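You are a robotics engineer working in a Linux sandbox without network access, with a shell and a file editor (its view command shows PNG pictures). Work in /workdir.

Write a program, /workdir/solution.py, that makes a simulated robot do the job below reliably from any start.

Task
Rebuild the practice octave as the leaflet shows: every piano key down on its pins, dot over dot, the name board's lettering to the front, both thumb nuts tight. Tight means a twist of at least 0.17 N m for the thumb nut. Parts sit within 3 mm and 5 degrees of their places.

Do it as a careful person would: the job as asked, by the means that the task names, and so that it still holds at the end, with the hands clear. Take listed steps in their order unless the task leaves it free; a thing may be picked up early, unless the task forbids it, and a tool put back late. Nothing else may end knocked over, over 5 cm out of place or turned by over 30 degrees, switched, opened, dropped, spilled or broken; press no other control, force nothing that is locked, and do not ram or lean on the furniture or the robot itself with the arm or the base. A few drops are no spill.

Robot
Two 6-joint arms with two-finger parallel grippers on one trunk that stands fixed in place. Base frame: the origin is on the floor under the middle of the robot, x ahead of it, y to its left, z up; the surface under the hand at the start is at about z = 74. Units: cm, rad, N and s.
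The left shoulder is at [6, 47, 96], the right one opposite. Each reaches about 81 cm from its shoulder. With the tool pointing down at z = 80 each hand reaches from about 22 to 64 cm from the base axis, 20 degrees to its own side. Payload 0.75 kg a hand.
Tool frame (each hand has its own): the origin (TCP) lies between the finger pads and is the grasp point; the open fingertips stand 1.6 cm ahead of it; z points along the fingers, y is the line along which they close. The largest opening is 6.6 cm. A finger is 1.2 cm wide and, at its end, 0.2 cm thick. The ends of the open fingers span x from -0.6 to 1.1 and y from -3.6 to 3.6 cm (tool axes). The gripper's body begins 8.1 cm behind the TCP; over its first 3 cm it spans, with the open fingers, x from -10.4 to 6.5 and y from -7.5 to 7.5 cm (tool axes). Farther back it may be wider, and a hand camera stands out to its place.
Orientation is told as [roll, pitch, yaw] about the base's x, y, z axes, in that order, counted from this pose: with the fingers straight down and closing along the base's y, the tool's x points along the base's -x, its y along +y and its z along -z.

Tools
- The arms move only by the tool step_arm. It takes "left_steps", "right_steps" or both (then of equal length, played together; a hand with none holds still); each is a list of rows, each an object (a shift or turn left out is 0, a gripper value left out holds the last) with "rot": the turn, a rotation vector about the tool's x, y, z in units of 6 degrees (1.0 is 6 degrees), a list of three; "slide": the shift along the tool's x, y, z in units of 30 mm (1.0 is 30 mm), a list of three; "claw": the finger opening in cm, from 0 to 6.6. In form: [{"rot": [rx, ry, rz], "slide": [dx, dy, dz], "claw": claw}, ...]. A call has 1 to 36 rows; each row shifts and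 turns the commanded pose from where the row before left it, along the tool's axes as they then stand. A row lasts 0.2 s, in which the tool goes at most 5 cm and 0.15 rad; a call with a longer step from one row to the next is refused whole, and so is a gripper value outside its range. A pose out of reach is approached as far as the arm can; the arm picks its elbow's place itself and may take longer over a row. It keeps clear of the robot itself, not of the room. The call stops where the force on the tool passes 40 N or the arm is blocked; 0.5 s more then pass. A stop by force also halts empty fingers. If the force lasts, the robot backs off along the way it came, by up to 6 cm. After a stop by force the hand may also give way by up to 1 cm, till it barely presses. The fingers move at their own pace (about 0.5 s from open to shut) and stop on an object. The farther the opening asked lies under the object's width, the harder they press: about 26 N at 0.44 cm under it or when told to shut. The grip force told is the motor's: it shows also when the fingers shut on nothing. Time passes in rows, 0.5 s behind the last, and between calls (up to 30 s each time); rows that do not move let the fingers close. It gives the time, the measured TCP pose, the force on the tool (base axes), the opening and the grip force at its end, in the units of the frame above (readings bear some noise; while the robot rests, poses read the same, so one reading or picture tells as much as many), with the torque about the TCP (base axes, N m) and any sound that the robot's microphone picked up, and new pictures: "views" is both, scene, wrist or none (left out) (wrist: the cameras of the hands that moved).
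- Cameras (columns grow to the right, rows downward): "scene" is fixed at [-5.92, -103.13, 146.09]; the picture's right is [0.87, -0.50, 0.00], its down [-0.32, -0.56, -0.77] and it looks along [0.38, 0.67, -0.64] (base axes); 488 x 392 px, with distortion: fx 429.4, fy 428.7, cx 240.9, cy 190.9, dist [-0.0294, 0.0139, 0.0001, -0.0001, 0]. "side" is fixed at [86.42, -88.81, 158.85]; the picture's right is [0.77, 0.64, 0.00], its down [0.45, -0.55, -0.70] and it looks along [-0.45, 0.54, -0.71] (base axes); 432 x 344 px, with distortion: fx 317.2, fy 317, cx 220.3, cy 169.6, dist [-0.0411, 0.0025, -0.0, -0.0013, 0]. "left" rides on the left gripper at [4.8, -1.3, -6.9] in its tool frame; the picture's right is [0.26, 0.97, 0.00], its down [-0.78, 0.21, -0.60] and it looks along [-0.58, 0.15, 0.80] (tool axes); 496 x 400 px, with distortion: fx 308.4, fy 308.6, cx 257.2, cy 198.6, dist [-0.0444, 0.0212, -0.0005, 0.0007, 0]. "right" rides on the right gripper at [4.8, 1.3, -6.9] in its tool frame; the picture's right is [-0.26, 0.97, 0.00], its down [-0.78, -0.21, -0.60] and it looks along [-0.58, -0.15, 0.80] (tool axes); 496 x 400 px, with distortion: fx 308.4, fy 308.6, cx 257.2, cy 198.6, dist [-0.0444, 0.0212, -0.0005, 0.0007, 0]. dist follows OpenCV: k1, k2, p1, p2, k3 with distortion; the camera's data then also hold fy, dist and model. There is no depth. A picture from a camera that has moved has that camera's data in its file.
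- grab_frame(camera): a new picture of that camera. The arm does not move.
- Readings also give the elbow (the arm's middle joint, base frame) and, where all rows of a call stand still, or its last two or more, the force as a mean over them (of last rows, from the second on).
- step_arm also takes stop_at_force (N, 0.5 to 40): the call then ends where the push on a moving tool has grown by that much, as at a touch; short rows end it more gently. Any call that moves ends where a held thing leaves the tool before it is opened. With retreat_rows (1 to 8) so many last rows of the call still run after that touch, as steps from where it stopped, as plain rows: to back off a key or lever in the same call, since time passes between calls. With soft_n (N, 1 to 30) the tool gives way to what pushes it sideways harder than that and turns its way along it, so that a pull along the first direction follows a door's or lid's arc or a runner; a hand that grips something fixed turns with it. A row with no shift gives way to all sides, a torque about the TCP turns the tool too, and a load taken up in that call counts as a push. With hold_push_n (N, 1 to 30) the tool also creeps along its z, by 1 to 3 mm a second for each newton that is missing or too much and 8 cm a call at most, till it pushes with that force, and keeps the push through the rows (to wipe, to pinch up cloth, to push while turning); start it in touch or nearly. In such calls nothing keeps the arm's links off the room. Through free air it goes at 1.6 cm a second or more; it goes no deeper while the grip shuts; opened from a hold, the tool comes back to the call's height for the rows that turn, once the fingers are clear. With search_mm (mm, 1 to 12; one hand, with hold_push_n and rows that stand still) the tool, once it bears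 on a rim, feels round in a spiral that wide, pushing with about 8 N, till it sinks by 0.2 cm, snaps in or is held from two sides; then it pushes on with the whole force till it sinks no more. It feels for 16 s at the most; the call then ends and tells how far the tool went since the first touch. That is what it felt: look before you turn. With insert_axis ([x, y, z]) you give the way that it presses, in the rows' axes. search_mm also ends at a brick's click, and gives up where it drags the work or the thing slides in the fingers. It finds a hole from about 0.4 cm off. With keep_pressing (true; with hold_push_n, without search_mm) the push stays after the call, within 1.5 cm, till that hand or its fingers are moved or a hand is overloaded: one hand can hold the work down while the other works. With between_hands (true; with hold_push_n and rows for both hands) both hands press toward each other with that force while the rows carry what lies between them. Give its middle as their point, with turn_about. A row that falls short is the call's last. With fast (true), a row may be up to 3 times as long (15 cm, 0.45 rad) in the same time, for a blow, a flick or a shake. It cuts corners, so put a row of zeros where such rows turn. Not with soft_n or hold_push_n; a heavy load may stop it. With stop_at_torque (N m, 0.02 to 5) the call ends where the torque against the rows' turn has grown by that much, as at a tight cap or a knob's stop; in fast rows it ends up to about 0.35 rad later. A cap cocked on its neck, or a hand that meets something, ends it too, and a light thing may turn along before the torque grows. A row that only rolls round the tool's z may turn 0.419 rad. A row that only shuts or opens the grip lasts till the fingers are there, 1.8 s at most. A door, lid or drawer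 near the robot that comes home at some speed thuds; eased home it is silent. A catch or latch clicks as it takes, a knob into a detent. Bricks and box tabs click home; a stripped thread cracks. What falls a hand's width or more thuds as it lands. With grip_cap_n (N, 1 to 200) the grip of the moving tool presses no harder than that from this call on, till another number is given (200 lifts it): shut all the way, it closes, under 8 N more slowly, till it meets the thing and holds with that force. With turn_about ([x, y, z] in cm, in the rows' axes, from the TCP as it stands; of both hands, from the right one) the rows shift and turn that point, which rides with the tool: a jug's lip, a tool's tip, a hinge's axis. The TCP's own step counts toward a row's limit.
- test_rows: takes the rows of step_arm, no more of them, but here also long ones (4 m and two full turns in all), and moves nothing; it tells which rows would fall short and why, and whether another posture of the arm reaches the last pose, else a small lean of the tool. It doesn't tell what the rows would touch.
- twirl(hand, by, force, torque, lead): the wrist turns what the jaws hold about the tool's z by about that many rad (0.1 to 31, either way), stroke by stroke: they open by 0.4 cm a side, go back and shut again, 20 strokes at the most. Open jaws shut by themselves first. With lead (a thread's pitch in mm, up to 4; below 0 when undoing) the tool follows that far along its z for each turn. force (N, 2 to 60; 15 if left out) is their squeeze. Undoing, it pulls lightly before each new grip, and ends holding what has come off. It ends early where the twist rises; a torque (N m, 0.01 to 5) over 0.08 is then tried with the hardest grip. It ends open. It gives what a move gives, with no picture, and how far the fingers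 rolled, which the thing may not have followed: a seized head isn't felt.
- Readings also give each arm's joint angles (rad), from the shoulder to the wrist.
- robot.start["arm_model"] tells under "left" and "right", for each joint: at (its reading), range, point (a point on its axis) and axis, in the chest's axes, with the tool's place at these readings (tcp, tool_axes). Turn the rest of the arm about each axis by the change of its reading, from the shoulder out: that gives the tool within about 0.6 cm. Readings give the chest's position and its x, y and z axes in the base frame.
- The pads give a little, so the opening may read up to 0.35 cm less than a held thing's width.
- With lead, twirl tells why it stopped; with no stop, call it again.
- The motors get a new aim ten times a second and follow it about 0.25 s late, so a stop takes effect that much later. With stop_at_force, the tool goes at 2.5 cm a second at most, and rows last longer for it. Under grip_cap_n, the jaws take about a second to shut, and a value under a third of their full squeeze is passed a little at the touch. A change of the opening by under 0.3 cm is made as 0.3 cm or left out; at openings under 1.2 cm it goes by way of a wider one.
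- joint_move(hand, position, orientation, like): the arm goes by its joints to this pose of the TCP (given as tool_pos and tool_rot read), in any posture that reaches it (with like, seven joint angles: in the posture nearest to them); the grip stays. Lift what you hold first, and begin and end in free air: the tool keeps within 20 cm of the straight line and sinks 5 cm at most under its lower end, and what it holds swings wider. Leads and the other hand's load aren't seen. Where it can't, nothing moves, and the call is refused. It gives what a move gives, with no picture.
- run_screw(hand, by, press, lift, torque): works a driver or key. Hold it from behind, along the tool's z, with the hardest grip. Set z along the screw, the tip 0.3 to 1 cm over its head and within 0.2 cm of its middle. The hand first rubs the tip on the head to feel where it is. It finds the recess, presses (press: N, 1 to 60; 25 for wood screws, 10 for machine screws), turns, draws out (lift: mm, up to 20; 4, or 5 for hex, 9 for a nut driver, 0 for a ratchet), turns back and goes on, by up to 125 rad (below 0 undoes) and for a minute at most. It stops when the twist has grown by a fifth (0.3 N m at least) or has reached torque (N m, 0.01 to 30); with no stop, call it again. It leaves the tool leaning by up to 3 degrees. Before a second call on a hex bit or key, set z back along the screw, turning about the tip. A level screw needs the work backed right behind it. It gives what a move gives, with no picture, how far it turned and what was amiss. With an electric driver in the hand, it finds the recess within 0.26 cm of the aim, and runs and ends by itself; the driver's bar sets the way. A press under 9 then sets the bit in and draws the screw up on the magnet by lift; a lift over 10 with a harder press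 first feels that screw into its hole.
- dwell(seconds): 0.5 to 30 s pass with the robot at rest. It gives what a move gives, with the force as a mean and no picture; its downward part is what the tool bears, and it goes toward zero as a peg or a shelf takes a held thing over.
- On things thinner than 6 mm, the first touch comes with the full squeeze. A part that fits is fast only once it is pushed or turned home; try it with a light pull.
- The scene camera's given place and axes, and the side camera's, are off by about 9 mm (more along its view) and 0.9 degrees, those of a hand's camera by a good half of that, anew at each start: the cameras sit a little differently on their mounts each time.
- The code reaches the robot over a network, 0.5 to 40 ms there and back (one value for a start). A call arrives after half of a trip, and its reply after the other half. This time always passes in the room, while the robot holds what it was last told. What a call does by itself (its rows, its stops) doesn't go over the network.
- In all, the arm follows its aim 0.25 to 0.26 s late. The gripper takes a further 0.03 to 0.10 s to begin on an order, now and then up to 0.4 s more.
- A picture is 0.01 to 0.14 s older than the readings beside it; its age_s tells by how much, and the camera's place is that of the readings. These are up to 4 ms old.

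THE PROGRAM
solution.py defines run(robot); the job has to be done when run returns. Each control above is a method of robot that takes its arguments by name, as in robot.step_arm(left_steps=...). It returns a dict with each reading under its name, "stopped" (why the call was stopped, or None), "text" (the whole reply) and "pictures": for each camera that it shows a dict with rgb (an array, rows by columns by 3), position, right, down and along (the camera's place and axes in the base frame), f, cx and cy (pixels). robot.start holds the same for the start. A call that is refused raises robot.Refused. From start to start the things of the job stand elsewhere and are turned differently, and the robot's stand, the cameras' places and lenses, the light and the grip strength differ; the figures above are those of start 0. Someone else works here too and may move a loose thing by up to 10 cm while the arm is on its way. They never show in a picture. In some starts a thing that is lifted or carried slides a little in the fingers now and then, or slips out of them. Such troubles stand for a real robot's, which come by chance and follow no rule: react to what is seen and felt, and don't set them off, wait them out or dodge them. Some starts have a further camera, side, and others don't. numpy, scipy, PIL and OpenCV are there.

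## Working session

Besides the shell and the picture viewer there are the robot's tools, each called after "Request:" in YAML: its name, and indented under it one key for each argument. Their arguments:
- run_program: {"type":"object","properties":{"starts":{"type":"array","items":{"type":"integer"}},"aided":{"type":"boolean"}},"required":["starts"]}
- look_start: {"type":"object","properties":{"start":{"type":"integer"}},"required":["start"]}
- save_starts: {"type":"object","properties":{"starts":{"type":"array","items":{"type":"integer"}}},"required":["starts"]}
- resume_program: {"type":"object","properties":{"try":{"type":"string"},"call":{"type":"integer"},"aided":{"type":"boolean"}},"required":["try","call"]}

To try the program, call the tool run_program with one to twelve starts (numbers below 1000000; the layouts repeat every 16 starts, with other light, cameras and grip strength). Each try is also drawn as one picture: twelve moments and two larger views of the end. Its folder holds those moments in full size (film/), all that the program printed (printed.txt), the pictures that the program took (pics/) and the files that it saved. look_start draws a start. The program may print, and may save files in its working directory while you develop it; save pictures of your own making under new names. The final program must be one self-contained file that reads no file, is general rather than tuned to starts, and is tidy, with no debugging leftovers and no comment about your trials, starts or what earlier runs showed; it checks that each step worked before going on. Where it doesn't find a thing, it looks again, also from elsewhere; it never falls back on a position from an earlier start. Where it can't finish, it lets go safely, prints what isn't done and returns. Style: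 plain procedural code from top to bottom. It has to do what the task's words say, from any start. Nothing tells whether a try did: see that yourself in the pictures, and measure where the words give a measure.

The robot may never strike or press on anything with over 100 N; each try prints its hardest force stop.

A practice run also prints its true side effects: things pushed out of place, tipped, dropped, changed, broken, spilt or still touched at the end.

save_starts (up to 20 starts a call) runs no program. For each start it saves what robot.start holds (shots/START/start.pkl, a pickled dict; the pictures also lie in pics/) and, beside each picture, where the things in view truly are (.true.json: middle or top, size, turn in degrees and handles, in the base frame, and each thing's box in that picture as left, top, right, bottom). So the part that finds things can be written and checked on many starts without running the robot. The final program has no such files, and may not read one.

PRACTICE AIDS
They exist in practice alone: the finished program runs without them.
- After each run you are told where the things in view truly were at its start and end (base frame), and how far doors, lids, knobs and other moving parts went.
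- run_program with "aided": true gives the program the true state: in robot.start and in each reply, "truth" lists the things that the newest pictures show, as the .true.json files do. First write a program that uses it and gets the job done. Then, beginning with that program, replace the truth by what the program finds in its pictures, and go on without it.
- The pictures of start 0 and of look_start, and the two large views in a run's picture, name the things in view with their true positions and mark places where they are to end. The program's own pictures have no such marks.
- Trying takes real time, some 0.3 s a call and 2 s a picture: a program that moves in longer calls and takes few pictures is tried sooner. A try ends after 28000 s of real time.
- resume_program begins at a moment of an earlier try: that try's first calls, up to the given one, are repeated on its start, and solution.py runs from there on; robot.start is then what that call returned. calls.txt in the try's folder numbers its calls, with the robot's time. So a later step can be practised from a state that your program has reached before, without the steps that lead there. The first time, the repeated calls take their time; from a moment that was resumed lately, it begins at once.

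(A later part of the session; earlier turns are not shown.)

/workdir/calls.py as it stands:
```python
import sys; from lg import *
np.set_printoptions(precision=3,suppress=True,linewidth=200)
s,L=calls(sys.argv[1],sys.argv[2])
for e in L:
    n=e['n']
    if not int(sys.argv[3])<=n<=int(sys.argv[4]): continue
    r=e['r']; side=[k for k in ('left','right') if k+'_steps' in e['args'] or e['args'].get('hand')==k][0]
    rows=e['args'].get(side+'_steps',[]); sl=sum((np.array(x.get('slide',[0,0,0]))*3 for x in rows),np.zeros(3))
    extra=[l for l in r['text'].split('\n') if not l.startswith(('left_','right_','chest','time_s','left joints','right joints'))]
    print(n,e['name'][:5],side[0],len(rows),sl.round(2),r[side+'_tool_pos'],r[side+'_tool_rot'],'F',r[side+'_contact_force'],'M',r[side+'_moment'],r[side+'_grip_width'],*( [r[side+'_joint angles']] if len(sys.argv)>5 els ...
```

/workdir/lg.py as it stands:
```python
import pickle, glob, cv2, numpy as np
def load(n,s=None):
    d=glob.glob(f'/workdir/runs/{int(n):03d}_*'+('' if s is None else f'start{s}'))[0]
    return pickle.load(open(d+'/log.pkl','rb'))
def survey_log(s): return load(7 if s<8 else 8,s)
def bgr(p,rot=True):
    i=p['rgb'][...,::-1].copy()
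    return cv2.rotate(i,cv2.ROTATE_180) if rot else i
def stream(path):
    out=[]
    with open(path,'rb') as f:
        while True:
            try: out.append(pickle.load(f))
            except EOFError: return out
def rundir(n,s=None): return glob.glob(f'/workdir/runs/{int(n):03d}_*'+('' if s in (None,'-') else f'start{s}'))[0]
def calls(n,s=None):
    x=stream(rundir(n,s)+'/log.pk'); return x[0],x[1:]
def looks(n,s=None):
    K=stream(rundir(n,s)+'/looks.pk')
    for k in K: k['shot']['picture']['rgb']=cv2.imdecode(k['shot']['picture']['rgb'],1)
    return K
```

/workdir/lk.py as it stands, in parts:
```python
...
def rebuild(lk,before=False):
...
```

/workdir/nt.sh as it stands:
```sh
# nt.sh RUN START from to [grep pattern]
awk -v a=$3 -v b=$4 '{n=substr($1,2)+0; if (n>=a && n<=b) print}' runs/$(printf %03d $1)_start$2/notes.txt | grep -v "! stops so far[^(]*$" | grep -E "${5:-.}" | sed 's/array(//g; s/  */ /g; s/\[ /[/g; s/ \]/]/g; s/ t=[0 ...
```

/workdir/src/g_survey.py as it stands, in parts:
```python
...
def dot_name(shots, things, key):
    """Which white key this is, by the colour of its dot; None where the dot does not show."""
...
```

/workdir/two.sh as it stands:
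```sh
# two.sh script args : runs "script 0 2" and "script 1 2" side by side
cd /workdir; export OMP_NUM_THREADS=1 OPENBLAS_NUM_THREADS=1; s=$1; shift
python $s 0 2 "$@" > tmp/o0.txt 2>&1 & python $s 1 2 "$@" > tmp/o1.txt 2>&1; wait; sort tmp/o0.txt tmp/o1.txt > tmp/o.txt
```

View /workdir/tmp/a.png

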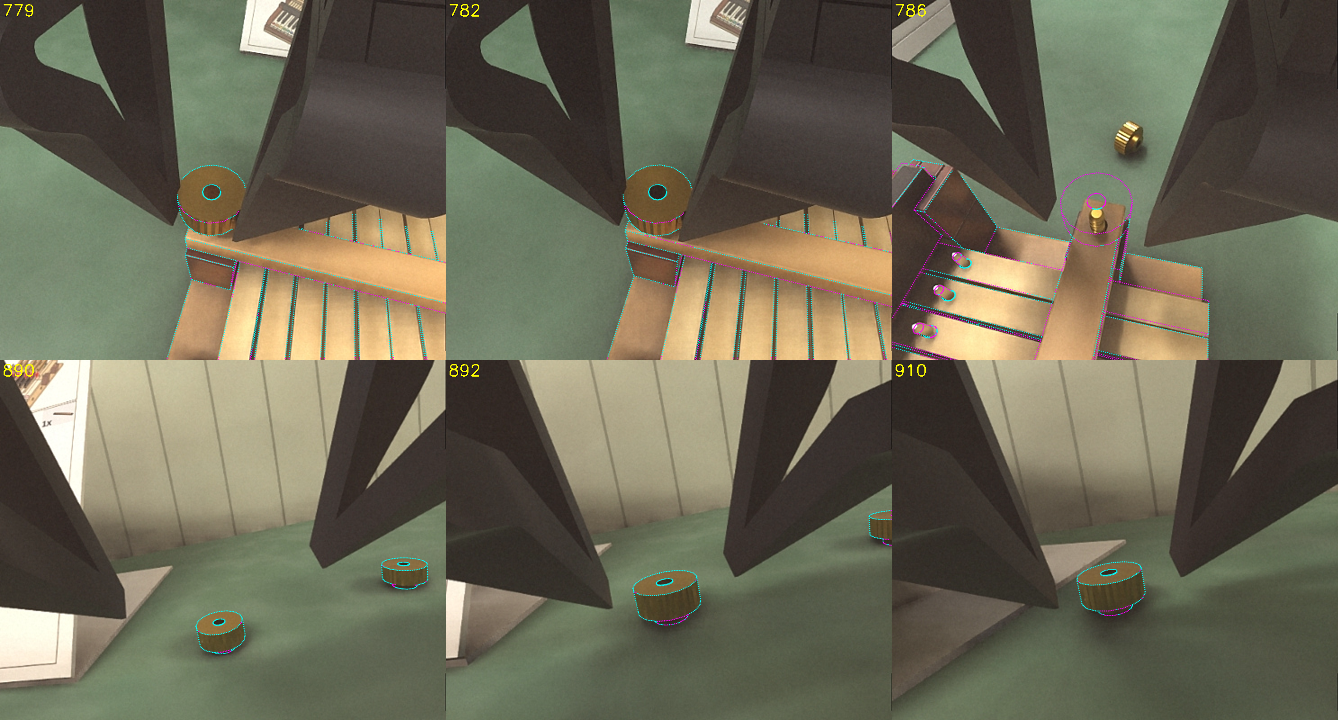

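```bash
cd /workdir && python - <<'E'
import glob,re,numpy as np
rows=[]
for f in sorted(glob.glob('runs/02[4-9]_start*/notes.txt')):
    L=open(f).read().split('\n'); h=.63
    for i,l in enumerate(L):
        if '] threaded' in l: h=.63
        if '] nut [' in l: h=[float(x) for x in re.findall(r'-?\d+\.\d*',l[l.index(']'):])][2]
        if '] turned' in l:
            v=[float(x) for x in re.findall(r'-?\d+\.\d*',l[l.index('turned'):])][:4]
            rows.append((round(np.hypot(v[1],v[2]),2),f[5:-10],l[:6],h,v[3]))
for loose in (1,0):
    R=sorted([r for r in rows if (r[3]>.55)==loose],reverse=True); print(len(R),np.percentile([r[0] for r in R],[50,90,97])); print(R[:6])
E
W=190 ./nt.sh 29 116 766 772; python calls.py 29 116 779 783 2>&1 | cut -c1-260 | head -12
```

```text
120 [0.05   0.102  0.1986]
[(np.float64(0.93), '029_start116', '[783 t', 0.63, 0.622), (np.float64(0.23), '027_start90', '[782 t', 0.559, 0.48), (np.float64(0.22), '024_start80', '[682 t', 0.566, 0.497), (np.float64(0.21), '027_start88', '[887 t', 0.63, 0.506), (np.float64(0.19), '028_start99', '[700 t', 0.68, 0.567), (np.float64(0.17), '029_start105', '[839 t', 0.63, 0.535)]
428 [0.06 0.13 0.17]
[(np.float64(0.31), '028_start112', '[843 t', 0.283, 0.207), (np.float64(0.28), '029_start115', '[829 t', 0.12, -0.101), (np.float64(0.24), '028_start109', '[786 t', 0.522, 0.451), (np.float64(0.23), '029_start108', '[1015 ', 0.223, 0.211), (np.float64(0.21), '028_start109', '[826 t', 0.097, 0.039), (np.float64(0.21), '027_start95', '[754 t', 0.108, 0.068)]
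[767] inspect 0.58 0.57 94.0 0.58 412.0 [0.004 -0.012 -0.007 0. 0. 0.] [0.127 -0.2 0.058 0. -0.003 -0.]
[772] inspect 0.61 0.61 98.0 0.57 406.0 [-0.012 -0.013 0.015 0. 0. -0.] [0.107 -0.217 0.07 -0. -0.002 -0.001]
[772] hover [0.112 0.068 1.472 0.001 -0.002 -0.003] -2.3
779 step_ l 1 [0. 0. 0.] [45.69, 7.02, 84.5] [0.072, -0.039, -0.026] F [-3.8, 4.0, -1.8] M [0.1, 0.02, -0.02] 2.2
780 step_ l 6 [ 0.05 -0.11  0.89] [45.81, 6.94, 83.54] [0.075, -0.038, -0.028] F [-4.9, 6.3, -2.1] M [-0.09, -0.13, -0.01] 2.2
781 step_ l 4 [0.02 0.   0.2 ] [45.77, 6.95, 83.46] [0.074, -0.038, -0.028] F [-10.2, 9.2, -6.2] M [-0.11, -0.18, 0.0] 2.2
782 step_ l 1 [0. 0. 0.] [45.81, 6.91, 83.5] [0.074, -0.038, -0.028] F [-8.2, 8.8, -2.2] M [-0.09, -0.16, 0.0] 2.2
783 step_ l 25 [0.05 0.4  0.39] [46.11, 6.3, 83.44] [-0.059, 0.044, -3.115] F [-9.7, 6.8, -1.6] M [-0.15, -0.19, -0.01] 2.2
```

```bash
cd /workdir && sed -n 55,191p src/d_arm.py | cut -c1-170
```

```text
    """A tool pose as a lean from straight down and a yaw, the latter counted as the wrist is wound."""
    axis = np.cross(-Z, a[:3, 2])
    lean = axis / max(norm(axis), 1e-9) * np.arctan2(norm(axis), -a[2, 2])
    upright = turn(-lean) @ a[:3, :3] @ DOWN
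    q = joints_for(arm, a)[0]
    wound = q[0] - q[5] - q[3] * np.cos(q[4])
    return lean, wound + (np.arctan2(upright[1, 0], upright[0, 0]) - wound + np.pi) % (2 * np.pi) - np.pi


def route(arm, stations, pace=1.0):
    """Poses, one a row, on straight lines through the stations."""
    poses = []
    for a, b in zip(stations, stations[1:]):
        (lean, yaw), (next_lean, next_yaw) = lean_and_yaw(arm, a), lean_and_yaw(arm, b)
        angle = np.hypot(norm(next_lean - lean), next_yaw - yaw)
        count = int(max(norm(b[:3, 3] - a[:3, 3]) / 3.6, angle / 0.115) / pace) + 1
        for share in np.arange(1, count + 1) / count:
            matrix = turn(lean + share * (next_lean - lean)) @ turn(Z * (yaw + share * (next_yaw - yaw))) @ DOWN
            poses.append(pose(a[:3, 3] + share * (b[:3, 3] - a[:3, 3]), matrix))
    return np.array(poses)


def sag(q):
    """How far the arm's own weight draws each joint past its aim."""
    fore = q[:, 1] + q[:, 2]
    hand = np.sin(fore) * np.cos(q[:, 4]) + np.cos(fore) * np.sin(q[:, 4]) * np.cos(q[:, 3])
    levers = np.c_[np.sin(q[:, 1] + ELBOW_LEAN), np.sin(fore), hand]
    return levers @ np.array([[0, 0.0163, 0, 0, 0, 0], [0, 0.0149, 0.0063, 0, 0, 0], [0, 0.0044, 0.0065, 0, 0, 0]])


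def make_arm(reply, side):
    """offsets are the errors of the joints' readings; trim is what the last picture added to them."""
    shoulder = np.add(reply["chest position"], reply["arm_model"][side]["point"][1])
    return Record(side=side, sign=1 if side == "left" else -1, shoulder=shoulder, offsets=np.zeros(6), trim=np.eye(4),
                  aim=None, mount=None, held=None, hold=None, sweeps=0)


def other_arm(bench, arm):
    return bench.arms[bench.arms[0] is arm]


def read_arms(bench, reply):
    """Takes in the readings of a reply; arm.pose is where the tool truly is, as far as is known."""
    bench.reply = reply
    for arm in bench.arms:
        roll, pitch, yaw = reply[arm.side + "_tool_rot"]
        arm.read = hand_pose(reply[arm.side + "_tool_pos"], yaw, pitch, roll)
        arm.joints = joints_for(arm, arm.read)[0]
        arm.pose = arm.trim @ tool_poses(arm, arm.joints[None] + arm.offsets)[0]
        arm.opening = max(reply[arm.side + "_grip_width"], 0.0)
        if arm.aim is None:
            arm.aim = tool_poses(arm, arm.joints - sag(arm.joints[None]))[0]
        if arm.held:
            arm.held.pose = arm.pose @ arm.held.grip


def rows_to(arm, aims):
    """Rows that take the commanded pose through the aims."""
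    rows = []
    for aim in aims:
        whole = untwist(inverse(arm.aim) @ aim)
        for left in range(int(max(norm(whole[:3]) / 4.9, norm(whole[3:]) / 0.147)) + 1, 0, -1):
            step = untwist(inverse(arm.aim) @ aim) / left
            rows.append({"slide": (step[:3] / 3).tolist(), "rot": (step[3:] / np.radians(6)).tolist()})
            arm.aim = arm.aim @ twist(step)
    return rows


def play(bench, arm, rows, **options):
    """Plays rows; tells whether they ran to their end."""
    for first in range(0, len(rows), 36):
        try:
            read_arms(bench, bench.robot.step_arm(**{arm.side + "_steps": rows[first:first + 36]}, **options))
        except bench.robot.Refused as refusal:
            arm.aim = arm.read
            raise Setback(f"the robot refused a move: {refusal}")
        if bench.reply["stopped"]:
            arm.aim = arm.read
        check_grips(bench)
        if bench.reply["stopped"]:
            return False
    return True


def check_grips(bench):
    for arm in bench.arms:
        part = arm.held
        if part and arm.opening < 0.45 * part.width:
            arm.held = part.holder = None
            lose(part)
            raise Setback(f"the {part.name} slipped out of the hand")


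def bearing(bench, arm):
    """How hard the hand bears down on something."""
    return bench.reply[arm.side + "_contact_force"][2]


def move(bench, arm, *stations, claw=None, pace=1.0, free=True, **options):
    """Moves through true tool poses and tells whether nothing stopped it.

    Each joint is led by its sag and its friction, and the latter is taken back at the end. After a move
    through free air, what is left of the error corrects the idea of where the commanded pose lies.
    """
    path = inverse(arm.trim) @ np.array([arm.pose, *route(arm, [arm.pose, *stations], pace)])
    q = joints_for(arm, path) - arm.offsets
    droop = sag(q[1:])
    friction = FRICTION + 0.63 * np.abs(droop) * (np.arange(6) == 1)
    led = q[1:] - droop + friction * np.clip(np.diff(q, axis=0) / 0.001, -1, 1)
    rows = rows_to(arm, tool_poses(arm, np.vstack([led, led[-1], led[-1], q[-1] - droop[-1]])))
    if claw is not None:
        rows[0]["claw"] = claw
    ended = play(bench, arm, rows, **options)
    if ended and free and bearing(bench, arm) < TOUCH:
        error = gap(tool_poses(arm, q[-1:])[0], arm.read)
        size = np.abs(error / np.repeat([0.2, 0.006], 3)).max()
        arm.aim = nudged(arm.aim, error * (1 - 0.7 / max(size, 1)))
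    return ended


def arrive(bench, arm, target, within=0.08, **options):
    """Moves to a pose in free air, and again till it is met; tells how far off it stays."""
    touches = 0
    for _ in range(4):
        ended = move(bench, arm, target, **options)
        touches += max(bearing(bench, arm) // TOUCH, 0)
        if not ended or touches > 1:
            raise Setback("the hand met something")
        error = gap(target, arm.pose)
        miss = max(norm(error[:2]), abs(error[2]) / 2.2, 12 * norm(error[3:]))
        if miss < within:
            break
    return miss


def set_fingers(bench, arm, opening):
    play(bench, arm, [{"claw": float(np.clip(opening, 0, 6.6))}])
```

```bash
cd /workdir && cat > t_dot.py <<'E'
from lk import *
import re,lg
for d in sorted(glob.glob('runs/02[2-9]_start*/looks.pk'))[int(sys.argv[1])::int(sys.argv[2])]:
    d=os.path.dirname(d); ns=[int(l[1:].split()[0]) for l in open(d+'/notes.txt') if '] checked' in l][:10]; out=''
    with open(d+'/looks.pk','rb') as f:
        while ns:
            try: k=pickle.load(f)
            except EOFError: break
            if k['n']>ns[-1]: break
            if k['n'] in ns:
                k['shot']['picture']['rgb']=cv2.imdecode(k['shot']['picture']['rgb'],1); shot,things=rebuild(k)
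                key=[t for t in things[2:] if t.base]
                if key and key[-1].kind in('white','wide'):
                    key=key[-1]; got=dot_name([shot],[t for t in things if t.pose is not None],key); out+='.' if got==key.name else f'({key.name}:{got})'
    print(d[5:],out,flush=True)
E
bash two.sh t_dot.py; grep -c . tmp/o.txt; grep "(" tmp/o.txt | cut -c1-200; tr -cd . < tmp/o.txt | wc -c
```

```text
49
342
```

```bash
cd /workdir && ls && wc -l src/*.py && cat src/k_fit.py
```

```text
__pycache__
build.sh
bundle.py
calls.py
camp.py
chk.py
dev.py
ed.py
endviews.py
ex_cal.py
ex_lib.py
ex_nut.py
final.py
fit_finger.py
fit_frame.py
fit_frame2.py
fit_frame3.py
fit_kin.py
fit_kin2.py
fit_parts.py
fit_parts2.py
fit_sag.py
fit_sag2.py
fit_sag3.py
fit_sag4.py
fit_sag5.py
fit_sag6.py
lg.py
lk.py
main.py
main_cheek.py
main_drop.py
main_name.py
memprof.py
mk.sh
mock.py
models_dev.py
nt.sh
nutcrop.py
ortho.py
pics
rec.py
runs
shim.py
shots
show.py
solution.py
src
st.py
start0
sv.py
sysid.py
sysid2.py
t_col.py
t_col2.py
t_dbg.py
t_dot.py
t_far.py
t_ff.py
t_find.py
t_fric.py
t_letter.py
t_loc.py
t_loc2.py
t_loc3.py
t_mount.py
t_nut.py
t_parts.py
t_plan.py
t_search.py
t_survey.py
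t_view.py
t_wide.py
t_z.py
t_zoom.py
tmp
tp.sh
tr.py
two.sh
   131 src/a_geo.py
    19 src/b_fing.py
   193 src/b_parts.py
   148 src/c_vis.py
   191 src/d_arm.py
   139 src/e_fit.py
   168 src/f_find.py
   344 src/g_survey.py
   184 src/h_room.py
   174 src/i_start.py
   514 src/j_hold.py
   396 src/k_fit.py
  2601 total


# ---------------------------------------------------------------- fitting the parts

LENGTHWISE = np.array([0.5, 0.03, 0.1, 0.004, 0.02, 0.006])
ON_PINS = np.array([0.1, 0.1, 0.5, 0.02, 0.04, 0.01])
ON_STUD = np.array([0.03, 0.03, 0.4, 0.01, 0.01, 1e-3])
PROBES = ((0, 0), (0, 0), (0.12, 0), (-0.12, 0), (0, 0.12), (0, -0.12), (0.25, 0), (-0.25, 0))  # along and across a part
THREAD_PITCH, THREAD_START = 0.1, 0.63
STROKE, TIGHT = 2.3, 0.29  # rad each way; N m as read, the wrist's friction included


def sidestep(bench, arm, part):
    """A shift that keeps the part off its neighbours till it is down by its pins; the strip's end then shows against the keys."""
    y = part.place[1, 3]
    shifts = {"cheek": (-0.8, 0.05 * y, 0), "strip": (-0.8, 3.5 * arm.sign, 0), "white": (0, -0.04 * y, 0), "wide": (0, -0.04 * y, 0)}
    return bench.frame.pose[:3, :3] @ shifts.get(part.kind, (0, 0, 0))


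def call_helper(bench, arm, part):
    """Brings the free hand's camera to where it sees an end of the long part that the arm holds over its place."""
    helper = other_arm(bench, arm)
    point = apply(bench.frame.pose, part.place[:3, 3] + (0, helper.sign * 8, part.entry + 2 * (part.kind == "strip")))
    a = viewpoint(bench, helper, point, -helper.sign * 0.5, distance=20, slant=0.7)
    if a is None:
        return None
    travel(bench, helper, a, claw=6.6)
    return helper


def realign(bench, match):
    """Where the newest shot matches the frame badly, fits it anew from a little aside, since like edges lie close together there."""
    shot = bench.shot
    tried = [(match.overall + 0.05, shot.slack, match)]
    for way in (X, -X, Y, -Y) if match.overall < 0.35 else ():
        shot.slack = np.r_[0.35 * way @ camera_pose(shot)[:3, :3], 0, 0, 0]
        match = refine([shot], bench.things, {}, MEDIUM)[bench.frame]
        tried.append((match.overall, shot.slack, match))
    score, shot.slack, match = max(tried, key=lambda item: item[0])
    if len(tried) > 1: note("REALIGN", [item[0] for item in tried], shot.slack)
    trim_by(bench, shot)
    return match


def measure(bench, arm, helper=None):
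    """Measures the held part against the frame, and makes sure that neither has shifted much."""
    part, hold = arm.held, arm.hold
    check_frame(bench, realign(bench, inspect(bench, arm)[bench.frame]))
    if helper:
        others = [part.grip @ pose(X * along) for along in (1, -1, 2, -2) if gap(bench.frame.pose @ part.place, part.pose)[2] > part.entry - 0.5]
        best_grip(bench, snap(bench, helper), part, LENGTHWISE, ([part.grip], others), 0.25)
    slip = untwist(part.grip @ hold.tool)
    if norm(slip[3:]) > 0.2 or norm(slip[:3]) > 2:
        note("slip", slip)
        raise Setback(f"the {part.name} has slid in the hand")


def lower(bench, arm, seat):
    """Lowers the held part toward the pose seat while it bears on nothing; a key's head swings clear of its neighbour's."""
    part = arm.held
    pin = pose(apply(seat, (BALANCE_X - part.place[0, 3], part.tail, 0)))
    swung = pin @ flat_pose(0, 0, 0, part.swing) @ inverse(pin) @ seat
    for height in (*[part.entry - 1] * (part.entry - 1 > part.drop), part.drop, part.drop - 0.2):
        if bearing(bench, arm) < TOUCH and gap(seat, part.pose)[2] > part.drop + part.leeway / 2:
            move(bench, arm, shifted(swung, Z * height) @ inverse(part.grip), pace=0.12, free=False)
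            note("down", gap(seat, part.pose), bench.reply[arm.side + "_contact_force"])
    if part.swing:
        move(bench, arm, shifted(seat, Z * gap(seat, part.pose)[2]) @ inverse(part.grip), free=False)
        note("swung", gap(seat, part.pose), bench.reply[arm.side + "_contact_force"])


def work_in(bench, arm, seat):
    """Lowers the name board on a zigzag: one end finds its slot while the other rests on its post, and then that one."""
    part = arm.held
    for top, bottom, along in ((part.entry, 2.1, -0.4), (2.1, 0.9, 0.3), (0.9, 0.5, 0.3), (0.9, 0.5, -0.3)):
        if gap(seat, part.pose)[2] > 1.0:
            zigzag = [seat @ pose((along, 0.3 * (-1) ** n, height)) for n, height in enumerate(np.arange(top, bottom, -0.12))]
            stations = [a @ inverse(part.grip) for a in (*zigzag, seat @ pose((along / 2, 0, bottom)))]
            move(bench, arm, *stations, pace=0.05, free=False)
            note("zigzag", gap(seat, part.pose), bench.reply[arm.side + "_contact_force"])
    if gap(seat, part.pose)[2] < 1.1:
        move(bench, arm, seat @ inverse(part.grip), pace=0.1, free=False)


def over(bench, part, place, height, aside=0):
    """The tool's pose that holds the part so high above a place on the frame."""
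    return shifted(bench.frame.pose @ place, Z * height + aside) @ inverse(part.grip)


def come_down(bench, arm, place, helper):
    """Measures the held part high above its place, and brings it down to the tips of its pins, but a little aside."""
    part = arm.held
    aside = sidestep(bench, arm, part)
    measure(bench, arm, helper)
    if part.clear > part.entry + 1:
        arrive(bench, arm, drawn_in(arm, over(bench, part, place, part.clear, aside)), 0.25)
        if helper:
            measure(bench, arm, helper)
        arrive(bench, arm, drawn_in(arm, over(bench, part, place, part.entry + 0.1, aside), 0.1), 0.25, pace=0.5)
        measure(bench, arm)


def thread(bench, arm, place, aside, helper):
    """Tries to get the held part down on its place; tells whether it went, and else lifts it off again."""
    part = arm.held
    arrive(bench, arm, over(bench, part, place, part.entry, aside), 0.12, pace=0.5)
    measure(bench, arm, helper)
    hover = over(bench, part, place, part.entry, aside)
    if max(np.abs(gap(hover @ part.grip, part.pose)) * [1, 1, 0.4, 12, 12, 12]) > 0.1:
        arrive(bench, arm, hover, 0.1)
    note("hover", gap(bench.frame.pose @ place, part.pose), bearing(bench, arm))
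    (work_in if part.kind == "name" else lower)(bench, arm, shifted(bench.frame.pose @ place, aside))
    if part.kind != "strip":  # there the fingers press keys down, which would mislead the cameras
        measure(bench, arm, helper)
    error = gap(bench.frame.pose @ place, part.pose)
    note("threaded", error, bench.reply[arm.side + "_contact_force"])
    if error[2] < part.drop + part.leeway and norm(error[:2]) < 0.4 and norm(error[3:5]) < 0.04:
        return True
    move(bench, arm, shifted(arm.pose, Z * (part.entry - error[2] + part.form.high[0] * norm(error[3:5]))), pace=0.3)
    measure(bench, arm, helper)
    return False


def fit(bench, arm, place):
    """Threads the part that the arm holds onto its pins or into its slots."""
    part = arm.held
    high = drawn_in(arm, over(bench, part, place, part.clear + 0.4, sidestep(bench, arm, part)))
    travel(bench, arm, high)
    helper = call_helper(bench, arm, part) if part.kind in BARS else None
    come_down(bench, arm, place, helper)
    for probe in PROBES:
        if thread(bench, arm, place, (bench.frame.pose @ place)[:3, :2] @ probe, None if part.kind == "strip" else helper):
            return
        if part.kind == "strip":
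            arrive(bench, arm, high, 0.3, pace=0.5)
            come_down(bench, arm, place, helper)
    raise Setback(f"the {part.name} does not go in")


def withdraw(bench, arm):
    move(bench, arm, drawn_in(arm, shifted(arm.pose, Z * 6)), pace=0.5)


def nut_grip(bench, arm, nut, height, angle):
    """The tool's pose on a nut that stands so far above its seat, with the wrist's last joint at this angle."""
    a = shifted(bench.frame.pose @ nut.place, Z * height) @ holds(nut)[0].tool
    return a @ twist(np.r_[0, 0, 0, Z * (angle - joints_for(arm, a)[0, 5])])


def turn_tight(bench, arm):
    """Turns a nut that has met its seat on in small steps while the pads stay on it; tells whether the twist got large enough."""
    twists = [0]
    while len(twists) < 9 and arm.opening > arm.held.width - 0.4 and arm.joints[5] < 2.85:
        play(bench, arm, rows_to(arm, [arm.aim @ twist(np.r_[0, 0, 0, Z * 0.04])]) + [{}])
        twists.append(bench.reply[arm.side + "_moment"][2])
        note("tight", twists[-1], arm.opening)
        if np.mean(sorted(twists)[-2:]) >= TIGHT:
            return True
    return False


def stroke(bench, arm, nut, height):
    """Turns the nut in the hand as far as the wrist goes and lets it go; tells whether it came tight.

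    A nut that may not have taken its thread yet is pressed on the stud, and let go only when it is down on it.
    """
    def off_thread():
        return loose and gap(bench.frame.pose @ nut.place, nut.pose)[2] > THREAD_START + 0.12

    loose = height > THREAD_START - 0.08
    end = nut_grip(bench, arm, nut, height - (0.4 if loose else THREAD_PITCH * STROKE / np.pi), STROKE)
    ended = move(bench, arm, end, pace=0.5 if height < 0.15 else 1.25, free=False, stop_at_torque=0.12)
    note("turned", arm.joints[5], gap(bench.frame.pose @ nut.place, nut.pose)[:3], bench.reply[arm.side + "_contact_force"], bench.reply[arm.side + "_moment"])
    for deeper in (0.1, 0.3):
        if off_thread():
            move(bench, arm, shifted(end, -Z * deeper), pace=0.12, free=False)
            note("pressed", gap(bench.frame.pose @ nut.place, nut.pose)[:3])
    if off_thread():
        nut.base = None
        raise Setback("the thumb nut does not go down on its stud")
    tight = not ended and height < 0.22 and turn_tight(bench, arm)
    let_go(bench, arm, 1.4)
    return tight


def nut_height(bench, arm, nut, height):
    """With the open fingers round the nut, looks how far it stands above its seat."""
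    for angle in (-STROKE, 0, STROKE):
        arrive(bench, arm, nut_grip(bench, arm, nut, height, angle), 0.4, pace=1.25)
        nut.pose = shifted(bench.frame.pose @ nut.place, Z * height)
        matches = look(bench, arm, {nut: ON_STUD})
        error = gap(bench.frame.pose @ nut.place, nut.pose)
        note("nut", error, matches[nut].overall, matches[nut].share, matches[nut].count, matches[bench.frame].overall, bench.shot.slack)
        check_frame(bench, matches[bench.frame])
        if matches[nut].overall > 0.24 and norm(error[:2]) < 0.25:
            return error[2]
    lose(nut)
    raise Setback("the thumb nut is not on its stud")


def tighten(bench, nut):
    """Runs a nut that is on its stud down stroke by stroke, and turns it tight."""
    arm, height = max(bench.arms, key=lambda arm: spare_reach(arm, nut_grip(bench, arm, nut, 0, 0))[0]), 0.5
    if norm(arm.pose[:3, 3] - nut.pose[:3, 3]) > 3:
        make_way(bench, arm)
        travel(bench, arm, drawn_in(arm, nut_grip(bench, arm, nut, 4, -STROKE)), claw=nut.width + 1.4)
        check_frame(bench, look(bench, arm, {})[bench.frame])
    for _ in range(18):
        height = nut_height(bench, arm, nut, height)
        if height < -0.25:
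            nut.pose, nut.base = bench.frame.pose @ nut.place @ turned_over(nut, X * np.pi), None
            raise Setback("the thumb nut sits upside down on its stud")
        arrive(bench, arm, nut_grip(bench, arm, nut, height, -STROKE), 0.1, pace=1.25)
        set_fingers(bench, arm, 0)
        arm.held, arm.hold, nut.holder, nut.grip = nut, holds(nut)[0], arm, inverse(arm.pose) @ nut.pose
        if stroke(bench, arm, nut, height):
            return withdraw(bench, arm)
    raise Setback("the thumb nut does not get tight")


def ends_off(bench, part):
    """How far the part's two ends lie off their places."""
    ends = np.outer((part.form.low[0], part.form.high[0]), X)
    return apply(inverse(bench.frame.pose @ part.place) @ part.pose, ends) - ends


def standing(bench, part):
    """Looks at a part's place from aslant; gives how far the part stands above it, or None where it is not there."""
    frame = bench.frame
    point = apply(frame.pose, part.place[:3, 3] + Z * 1.5 - X * 7 * (part.kind in KEYS))
    arm = min(bench.arms, key=lambda arm: norm(point - arm.shoulder) + 0.4 * norm(point - arm.pose[:3, 3]))
    for yaw, slant in ((0.0, 0.7), (-0.5, 0.5), (0.5, 0.3)):
        part.pose, part.base = frame.pose @ part.place, frame
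        shots = view(bench, arm, point, yaw, distance=19, slant=slant)
        if not shots:
            continue
        check_frame(bench, refine(shots, bench.things, {frame: lying(frame.pose, 0.3, 0.02)}, MEDIUM)[frame])
        match = refine(shots, bench.things, {part: ON_PINS}, MEDIUM)[part]
        ends = ends_off(bench, part)
        note("checked", match.overall, match.share, match.count, gap(frame.pose @ part.place, part.pose), ends[:, 2], untwist(frame.pose), shots[0].slack)
        if match.overall > 0.24 and np.abs(ends[:, 1]).max() < 0.4 and ends[:, 2].min() > -0.9:
            if part.kind == "name" and lettered_side(shots, bench.things, part) == -1:
                part.pose, part.base = part.pose @ flat_pose(0, 0, 0, np.pi), None
                raise Setback("the name board's lettering faces the back")
            return ends[:, 2].max()
    return None


def secure(bench, part):
    """Makes sure that a part that was put on the frame is all the way down, and a nut tight."""
    if part.kind == "nut":
        tighten(bench, part)
    height = standing(bench, part)
    if height is None:
        lose(part)
        raise Setback(f"the {part.name} is not in its place")
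    if height > 0.28:
        part.base, part.askew = part.base if part.kind == "nut" else None, True
        raise Setback(f"the {part.name} is not all the way down")
    part.pose, part.done = bench.frame.pose @ part.place, True


def bring(bench, part):
    """Takes a loose part one stage on: within reach, upright, to a relay or into its place."""
    if any(other.base and other.kind in ("name", "rail", "nut") and other.pose[2, 3] > part.pose[2, 3] + 1 for other in near(bench, part, 0)):
        raise Setback(f"the {part.name} lies under fitted parts")
    plan = make_plan(bench, part)
    if (plan is None or plan.cost > 8) and make_room(bench, obstacles(bench, part, plan)):
        return
    if plan is None:
        if draw_near(bench, part) or make_room(bench, [other for reach in (1, 3, 6, 10) for other in near(bench, part, reach)]):
            return
        lose(part)
        raise Setback(f"the hands cannot get at the {part.name}")
    note("==", part.name, plan.arm.side, plan.cost, plan.hold.pitch, plan.hold.roll, plan.relay is not None)
    try:
        take(bench, plan.arm, part, plan.hold)
    except Setback:
        plan.hold.cost += 0.4  # so that another hold is tried next
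        raise
    if plan.relay is not None:
        return set_down(bench, plan.arm, plan)
    if plan.place is None:
        return set_upright(bench, part)
    fit(bench, plan.arm, plan.place)
    part.base = bench.frame
    if part.kind == "nut":
        stroke(bench, plan.arm, part, THREAD_START)
    else:
        let_go(bench, plan.arm, 0.4)
        withdraw(bench, plan.arm)


# ---------------------------------------------------------------- the job

def advance(bench, part):
    """Does what is next to be done with a part; tells whether it is finished."""
    part.sought = False
    seek_all(bench)
    if part.pose is None:
        raise Setback(f"the {part.name} is not in sight")
    if part.base is None:
        bring(bench, part)
    if part.base:
        secure(bench, part)
    return part.done


def bring_frame_near(bench):
    """Shifts the frame a little if some of its places lie badly for the hands; tells whether it stands well."""
    shift = frame_shift(bench)
    if shift.any():
        clear_way(bench, shift)
        shift_frame(bench, shift)
    return not shift.any()


def free_hands(bench):
    """Lifts the hands off the work, finds the frame again if it is in doubt and lays down what is held."""
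    for arm in bench.arms:
        if arm.held and arm.held.base:
            let_go(bench, arm, 1.4)
        if arm.pose[2, 3] < 88:
            withdraw(bench, arm)
    if bench.doubt is not None:
        seek_frame(bench)
    for arm in bench.arms:
        if arm.held:
            set_down(bench, arm)
    bench.upset = False


def persist(bench, tries, step, *arguments):
    """Repeats a step till it tells that it is finished, and frees the hands after each setback."""
    for _ in range(tries):
        checkpoint(bench)
        try:
            if bench.upset:
                free_hands(bench)
            if step(bench, *arguments):
                return True
        except Setback as setback:
            note("SETBACK", setback)
            print(f"Setback: {setback}.")
            bench.upset = True
    return False


def review(bench):
    """Looks the whole octave over with both hands; what does not look right counts as not done."""
    frame, shots = bench.frame, []
    for arm, (x, yaw) in itertools.product(bench.arms, ((3, 0.0), (15, -0.7))):
        shots += view(bench, arm, apply(frame.pose, (x, 5 * arm.sign, 4)), yaw * arm.sign, distance=22, slant=0.6)
    check_frame(bench, refine(shots, bench.things, {frame: lying(frame.pose, 0.3, 0.02)}, MEDIUM)[frame])
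    for part in bench.parts:
        match = refine(shots, bench.things, {part: ON_PINS}, MEDIUM[1:], slack=None)[part]
        note("review", part.name, match.overall, match.count, ends_off(bench, part).ravel())
        part.done = not absent(match) and ends_off(bench, part)[:, 1:].max() < 0.3
        part.pose = frame.pose @ part.place
    return True


def assemble(bench):
    """Fits the parts that are not done, in the leaflet's order; stops at the first that will not go."""
    return all(part.done or persist(bench, 12, advance, part) for part in bench.parts)


def park(bench):
    for arm in bench.arms:
        make_way(bench, arm)
    return True


def put_down(bench):
    """Lowers what a hand still holds till it rests on whatever is under it, and lets it go."""
    for arm in bench.arms:
        if arm.held:
            drop = apply(arm.held.pose, part_points(arm.held))[:, 2].min() - TABLE
            move(bench, arm, shifted(arm.pose, -Z * drop), pace=0.15, free=False, stop_at_force=10)
            let_go(bench, arm, 1.2)
            withdraw(bench, arm)
    return True


def run(robot):
    bench = set_up(robot)
    if persist(bench, 3, survey):
        persist(bench, 2, complete_survey)
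        persist(bench, 3, bring_frame_near)
        if assemble(bench) and persist(bench, 2, review):
            assemble(bench)
    if not persist(bench, 3, park):
        bench.upset = False
        persist(bench, 1, put_down)
    left = [part.name for part in bench.parts if not part.done]
    print(f"Not done: {', '.join(left)}." if left else "The octave is rebuilt and both thumb nuts are tight.")
```

```bash
cd /workdir; cat ed.py; cat mk.sh; free -m; ps aux | head -30
```

```text
def sub(path, old, new, count=1):
    s=open(path).read(); assert old in s, (path, old); open(path,'w').write(s.replace(old,new,count))
def between(path, a, b, new):
    s=open(path).read(); i=s.index(a); j=s.index(b,i) if b else len(s); open(path,'w').write(s[:i]+new+s[j:])
# mk.sh "LAYOUT SEED events" ... : mock runs, two at a time
cd /workdir; for j in "$@"; do echo "$j"; done | xargs -P2 -I{} -d'\n' bash -c 'read l s e <<< "{}"; OMP_NUM_THREADS=1 timeout 1500 python mock.py $l $s "${e:-dict()}" $FILE > tmp/m$s.txt 2>&1'
for j in "$@"; do read l s e <<< "$j"; echo "== $l $s: $(grep -v '^[0-9]*$' tmp/m$s.txt | uniq | tail -n ${N:-8} | cut -c1-${W:-130})"; done
               total        used        free      shared  buff/cache   available
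Mem:            3984         365        2645          13        1232        3619
Swap:              0           0           0
USER       PID %CPU %MEM    VSZ   RSS TTY      STAT START   TIME COMMAND
root         1  0.6  0.3  69424 16016 ?        S<Ll Dec28   6:21 /process_api --firecracker-init --addr 0.0.0.0:2024 --max-ws-buffer-size 32768 --block-local-connections --log-vsock-port 5002 --control-vsock-port 5001 --listen-vsock-port 2024 --tcp-readiness-only --auth-required
root         2  0.0  0.0      0     0 ?        S    Dec28   0:00 [kthreadd]
root         3  0.0  0.0      0     0 ?        S    Dec28   0:00 [pool_workqueue_release]
root         4  0.0  0.0      0     0 ?        I<   Dec28   0:00 [kworker/R-rcu_gp]
root         5  0.0  0.0      0     0 ?        I<   Dec28   0:00 [kworker/R-sync_wq]
root         6  0.0  0.0      0     0 ?        I<   Dec28   0:00 [kworker/R-kvfree_rcu_reclaim]
root         7  0.0  0.0      0     0 ?        I<   Dec28   0:00 [kworker/R-slub_flushwq]
root         8  0.0  0.0      0     0 ?        I<   Dec28   0:00 [kworker/R-netns]
root        10  0.0  0.0      0     0 ?        I<   Dec28   0:00 [kworker/0:0H-kblockd]
root        13  0.0  0.0      0     0 ?        I<   Dec28   0:00 [kworker/R-mm_percpu_wq]
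root        14  0.0  0.0      0     0 ?        S    Dec28   0:01 [ksoftirqd/0]
root        15  0.0  0.0      0     0 ?        I    Dec28   0:24 [rcu_preempt]
root        16  0.0  0.0      0     0 ?        S    Dec28   0:00 [rcu_exp_par_gp_kthread_worker/0]
root        17  0.0  0.0      0     0 ?        S    Dec28   0:00 [rcu_exp_gp_kthread_worker]
root        18  0.0  0.0      0     0 ?        S    Dec28   0:00 [migration/0]
root        19  0.0  0.0      0     0 ?        I<   Dec28   0:00 [kworker/R-vmap_drain]
root        20  0.0  0.0      0     0 ?        I<   Dec28   0:00 [kworker/R-vmap_drain_helpers]
root        21  0.0  0.0      0     0 ?        S    Dec28   0:00 [cpuhp/0]
root        22  0.0  0.0      0     0 ?        S    Dec28   0:00 [cpuhp/1]
root        23  0.0  0.0      0     0 ?        S    Dec28   0:00 [migration/1]
root        24  0.0  0.0      0     0 ?        S    Dec28   0:01 [ksoftirqd/1]
root        26  0.0  0.0      0     0 ?        I<   Dec28   0:00 [kworker/1:0H-kblockd]
root        27  0.0  0.0      0     0 ?        S    Dec28   0:00 [kdevtmpfs]
root        28  0.0  0.0      0     0 ?        I<   Dec28   0:00 [kworker/R-inet_frag_wq]
root        29  0.0  0.0      0     0 ?        I    Dec28   0:00 [rcu_tasks_kthread]
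root        30  0.0  0.0      0     0 ?        I    Dec28   0:00 [rcu_tasks_rude_kthread]
root        31  0.0  0.0      0     0 ?        I<   Dec28   0:00 [kworker/R-cgroup_pidlist_destroy]
root        32  0.0  0.0      0     0 ?        S    Dec28   0:00 [kauditd]
root        33  0.0  0.0      0     0 ?        S<   Dec28   0:00 [pr/ttyS0]
```

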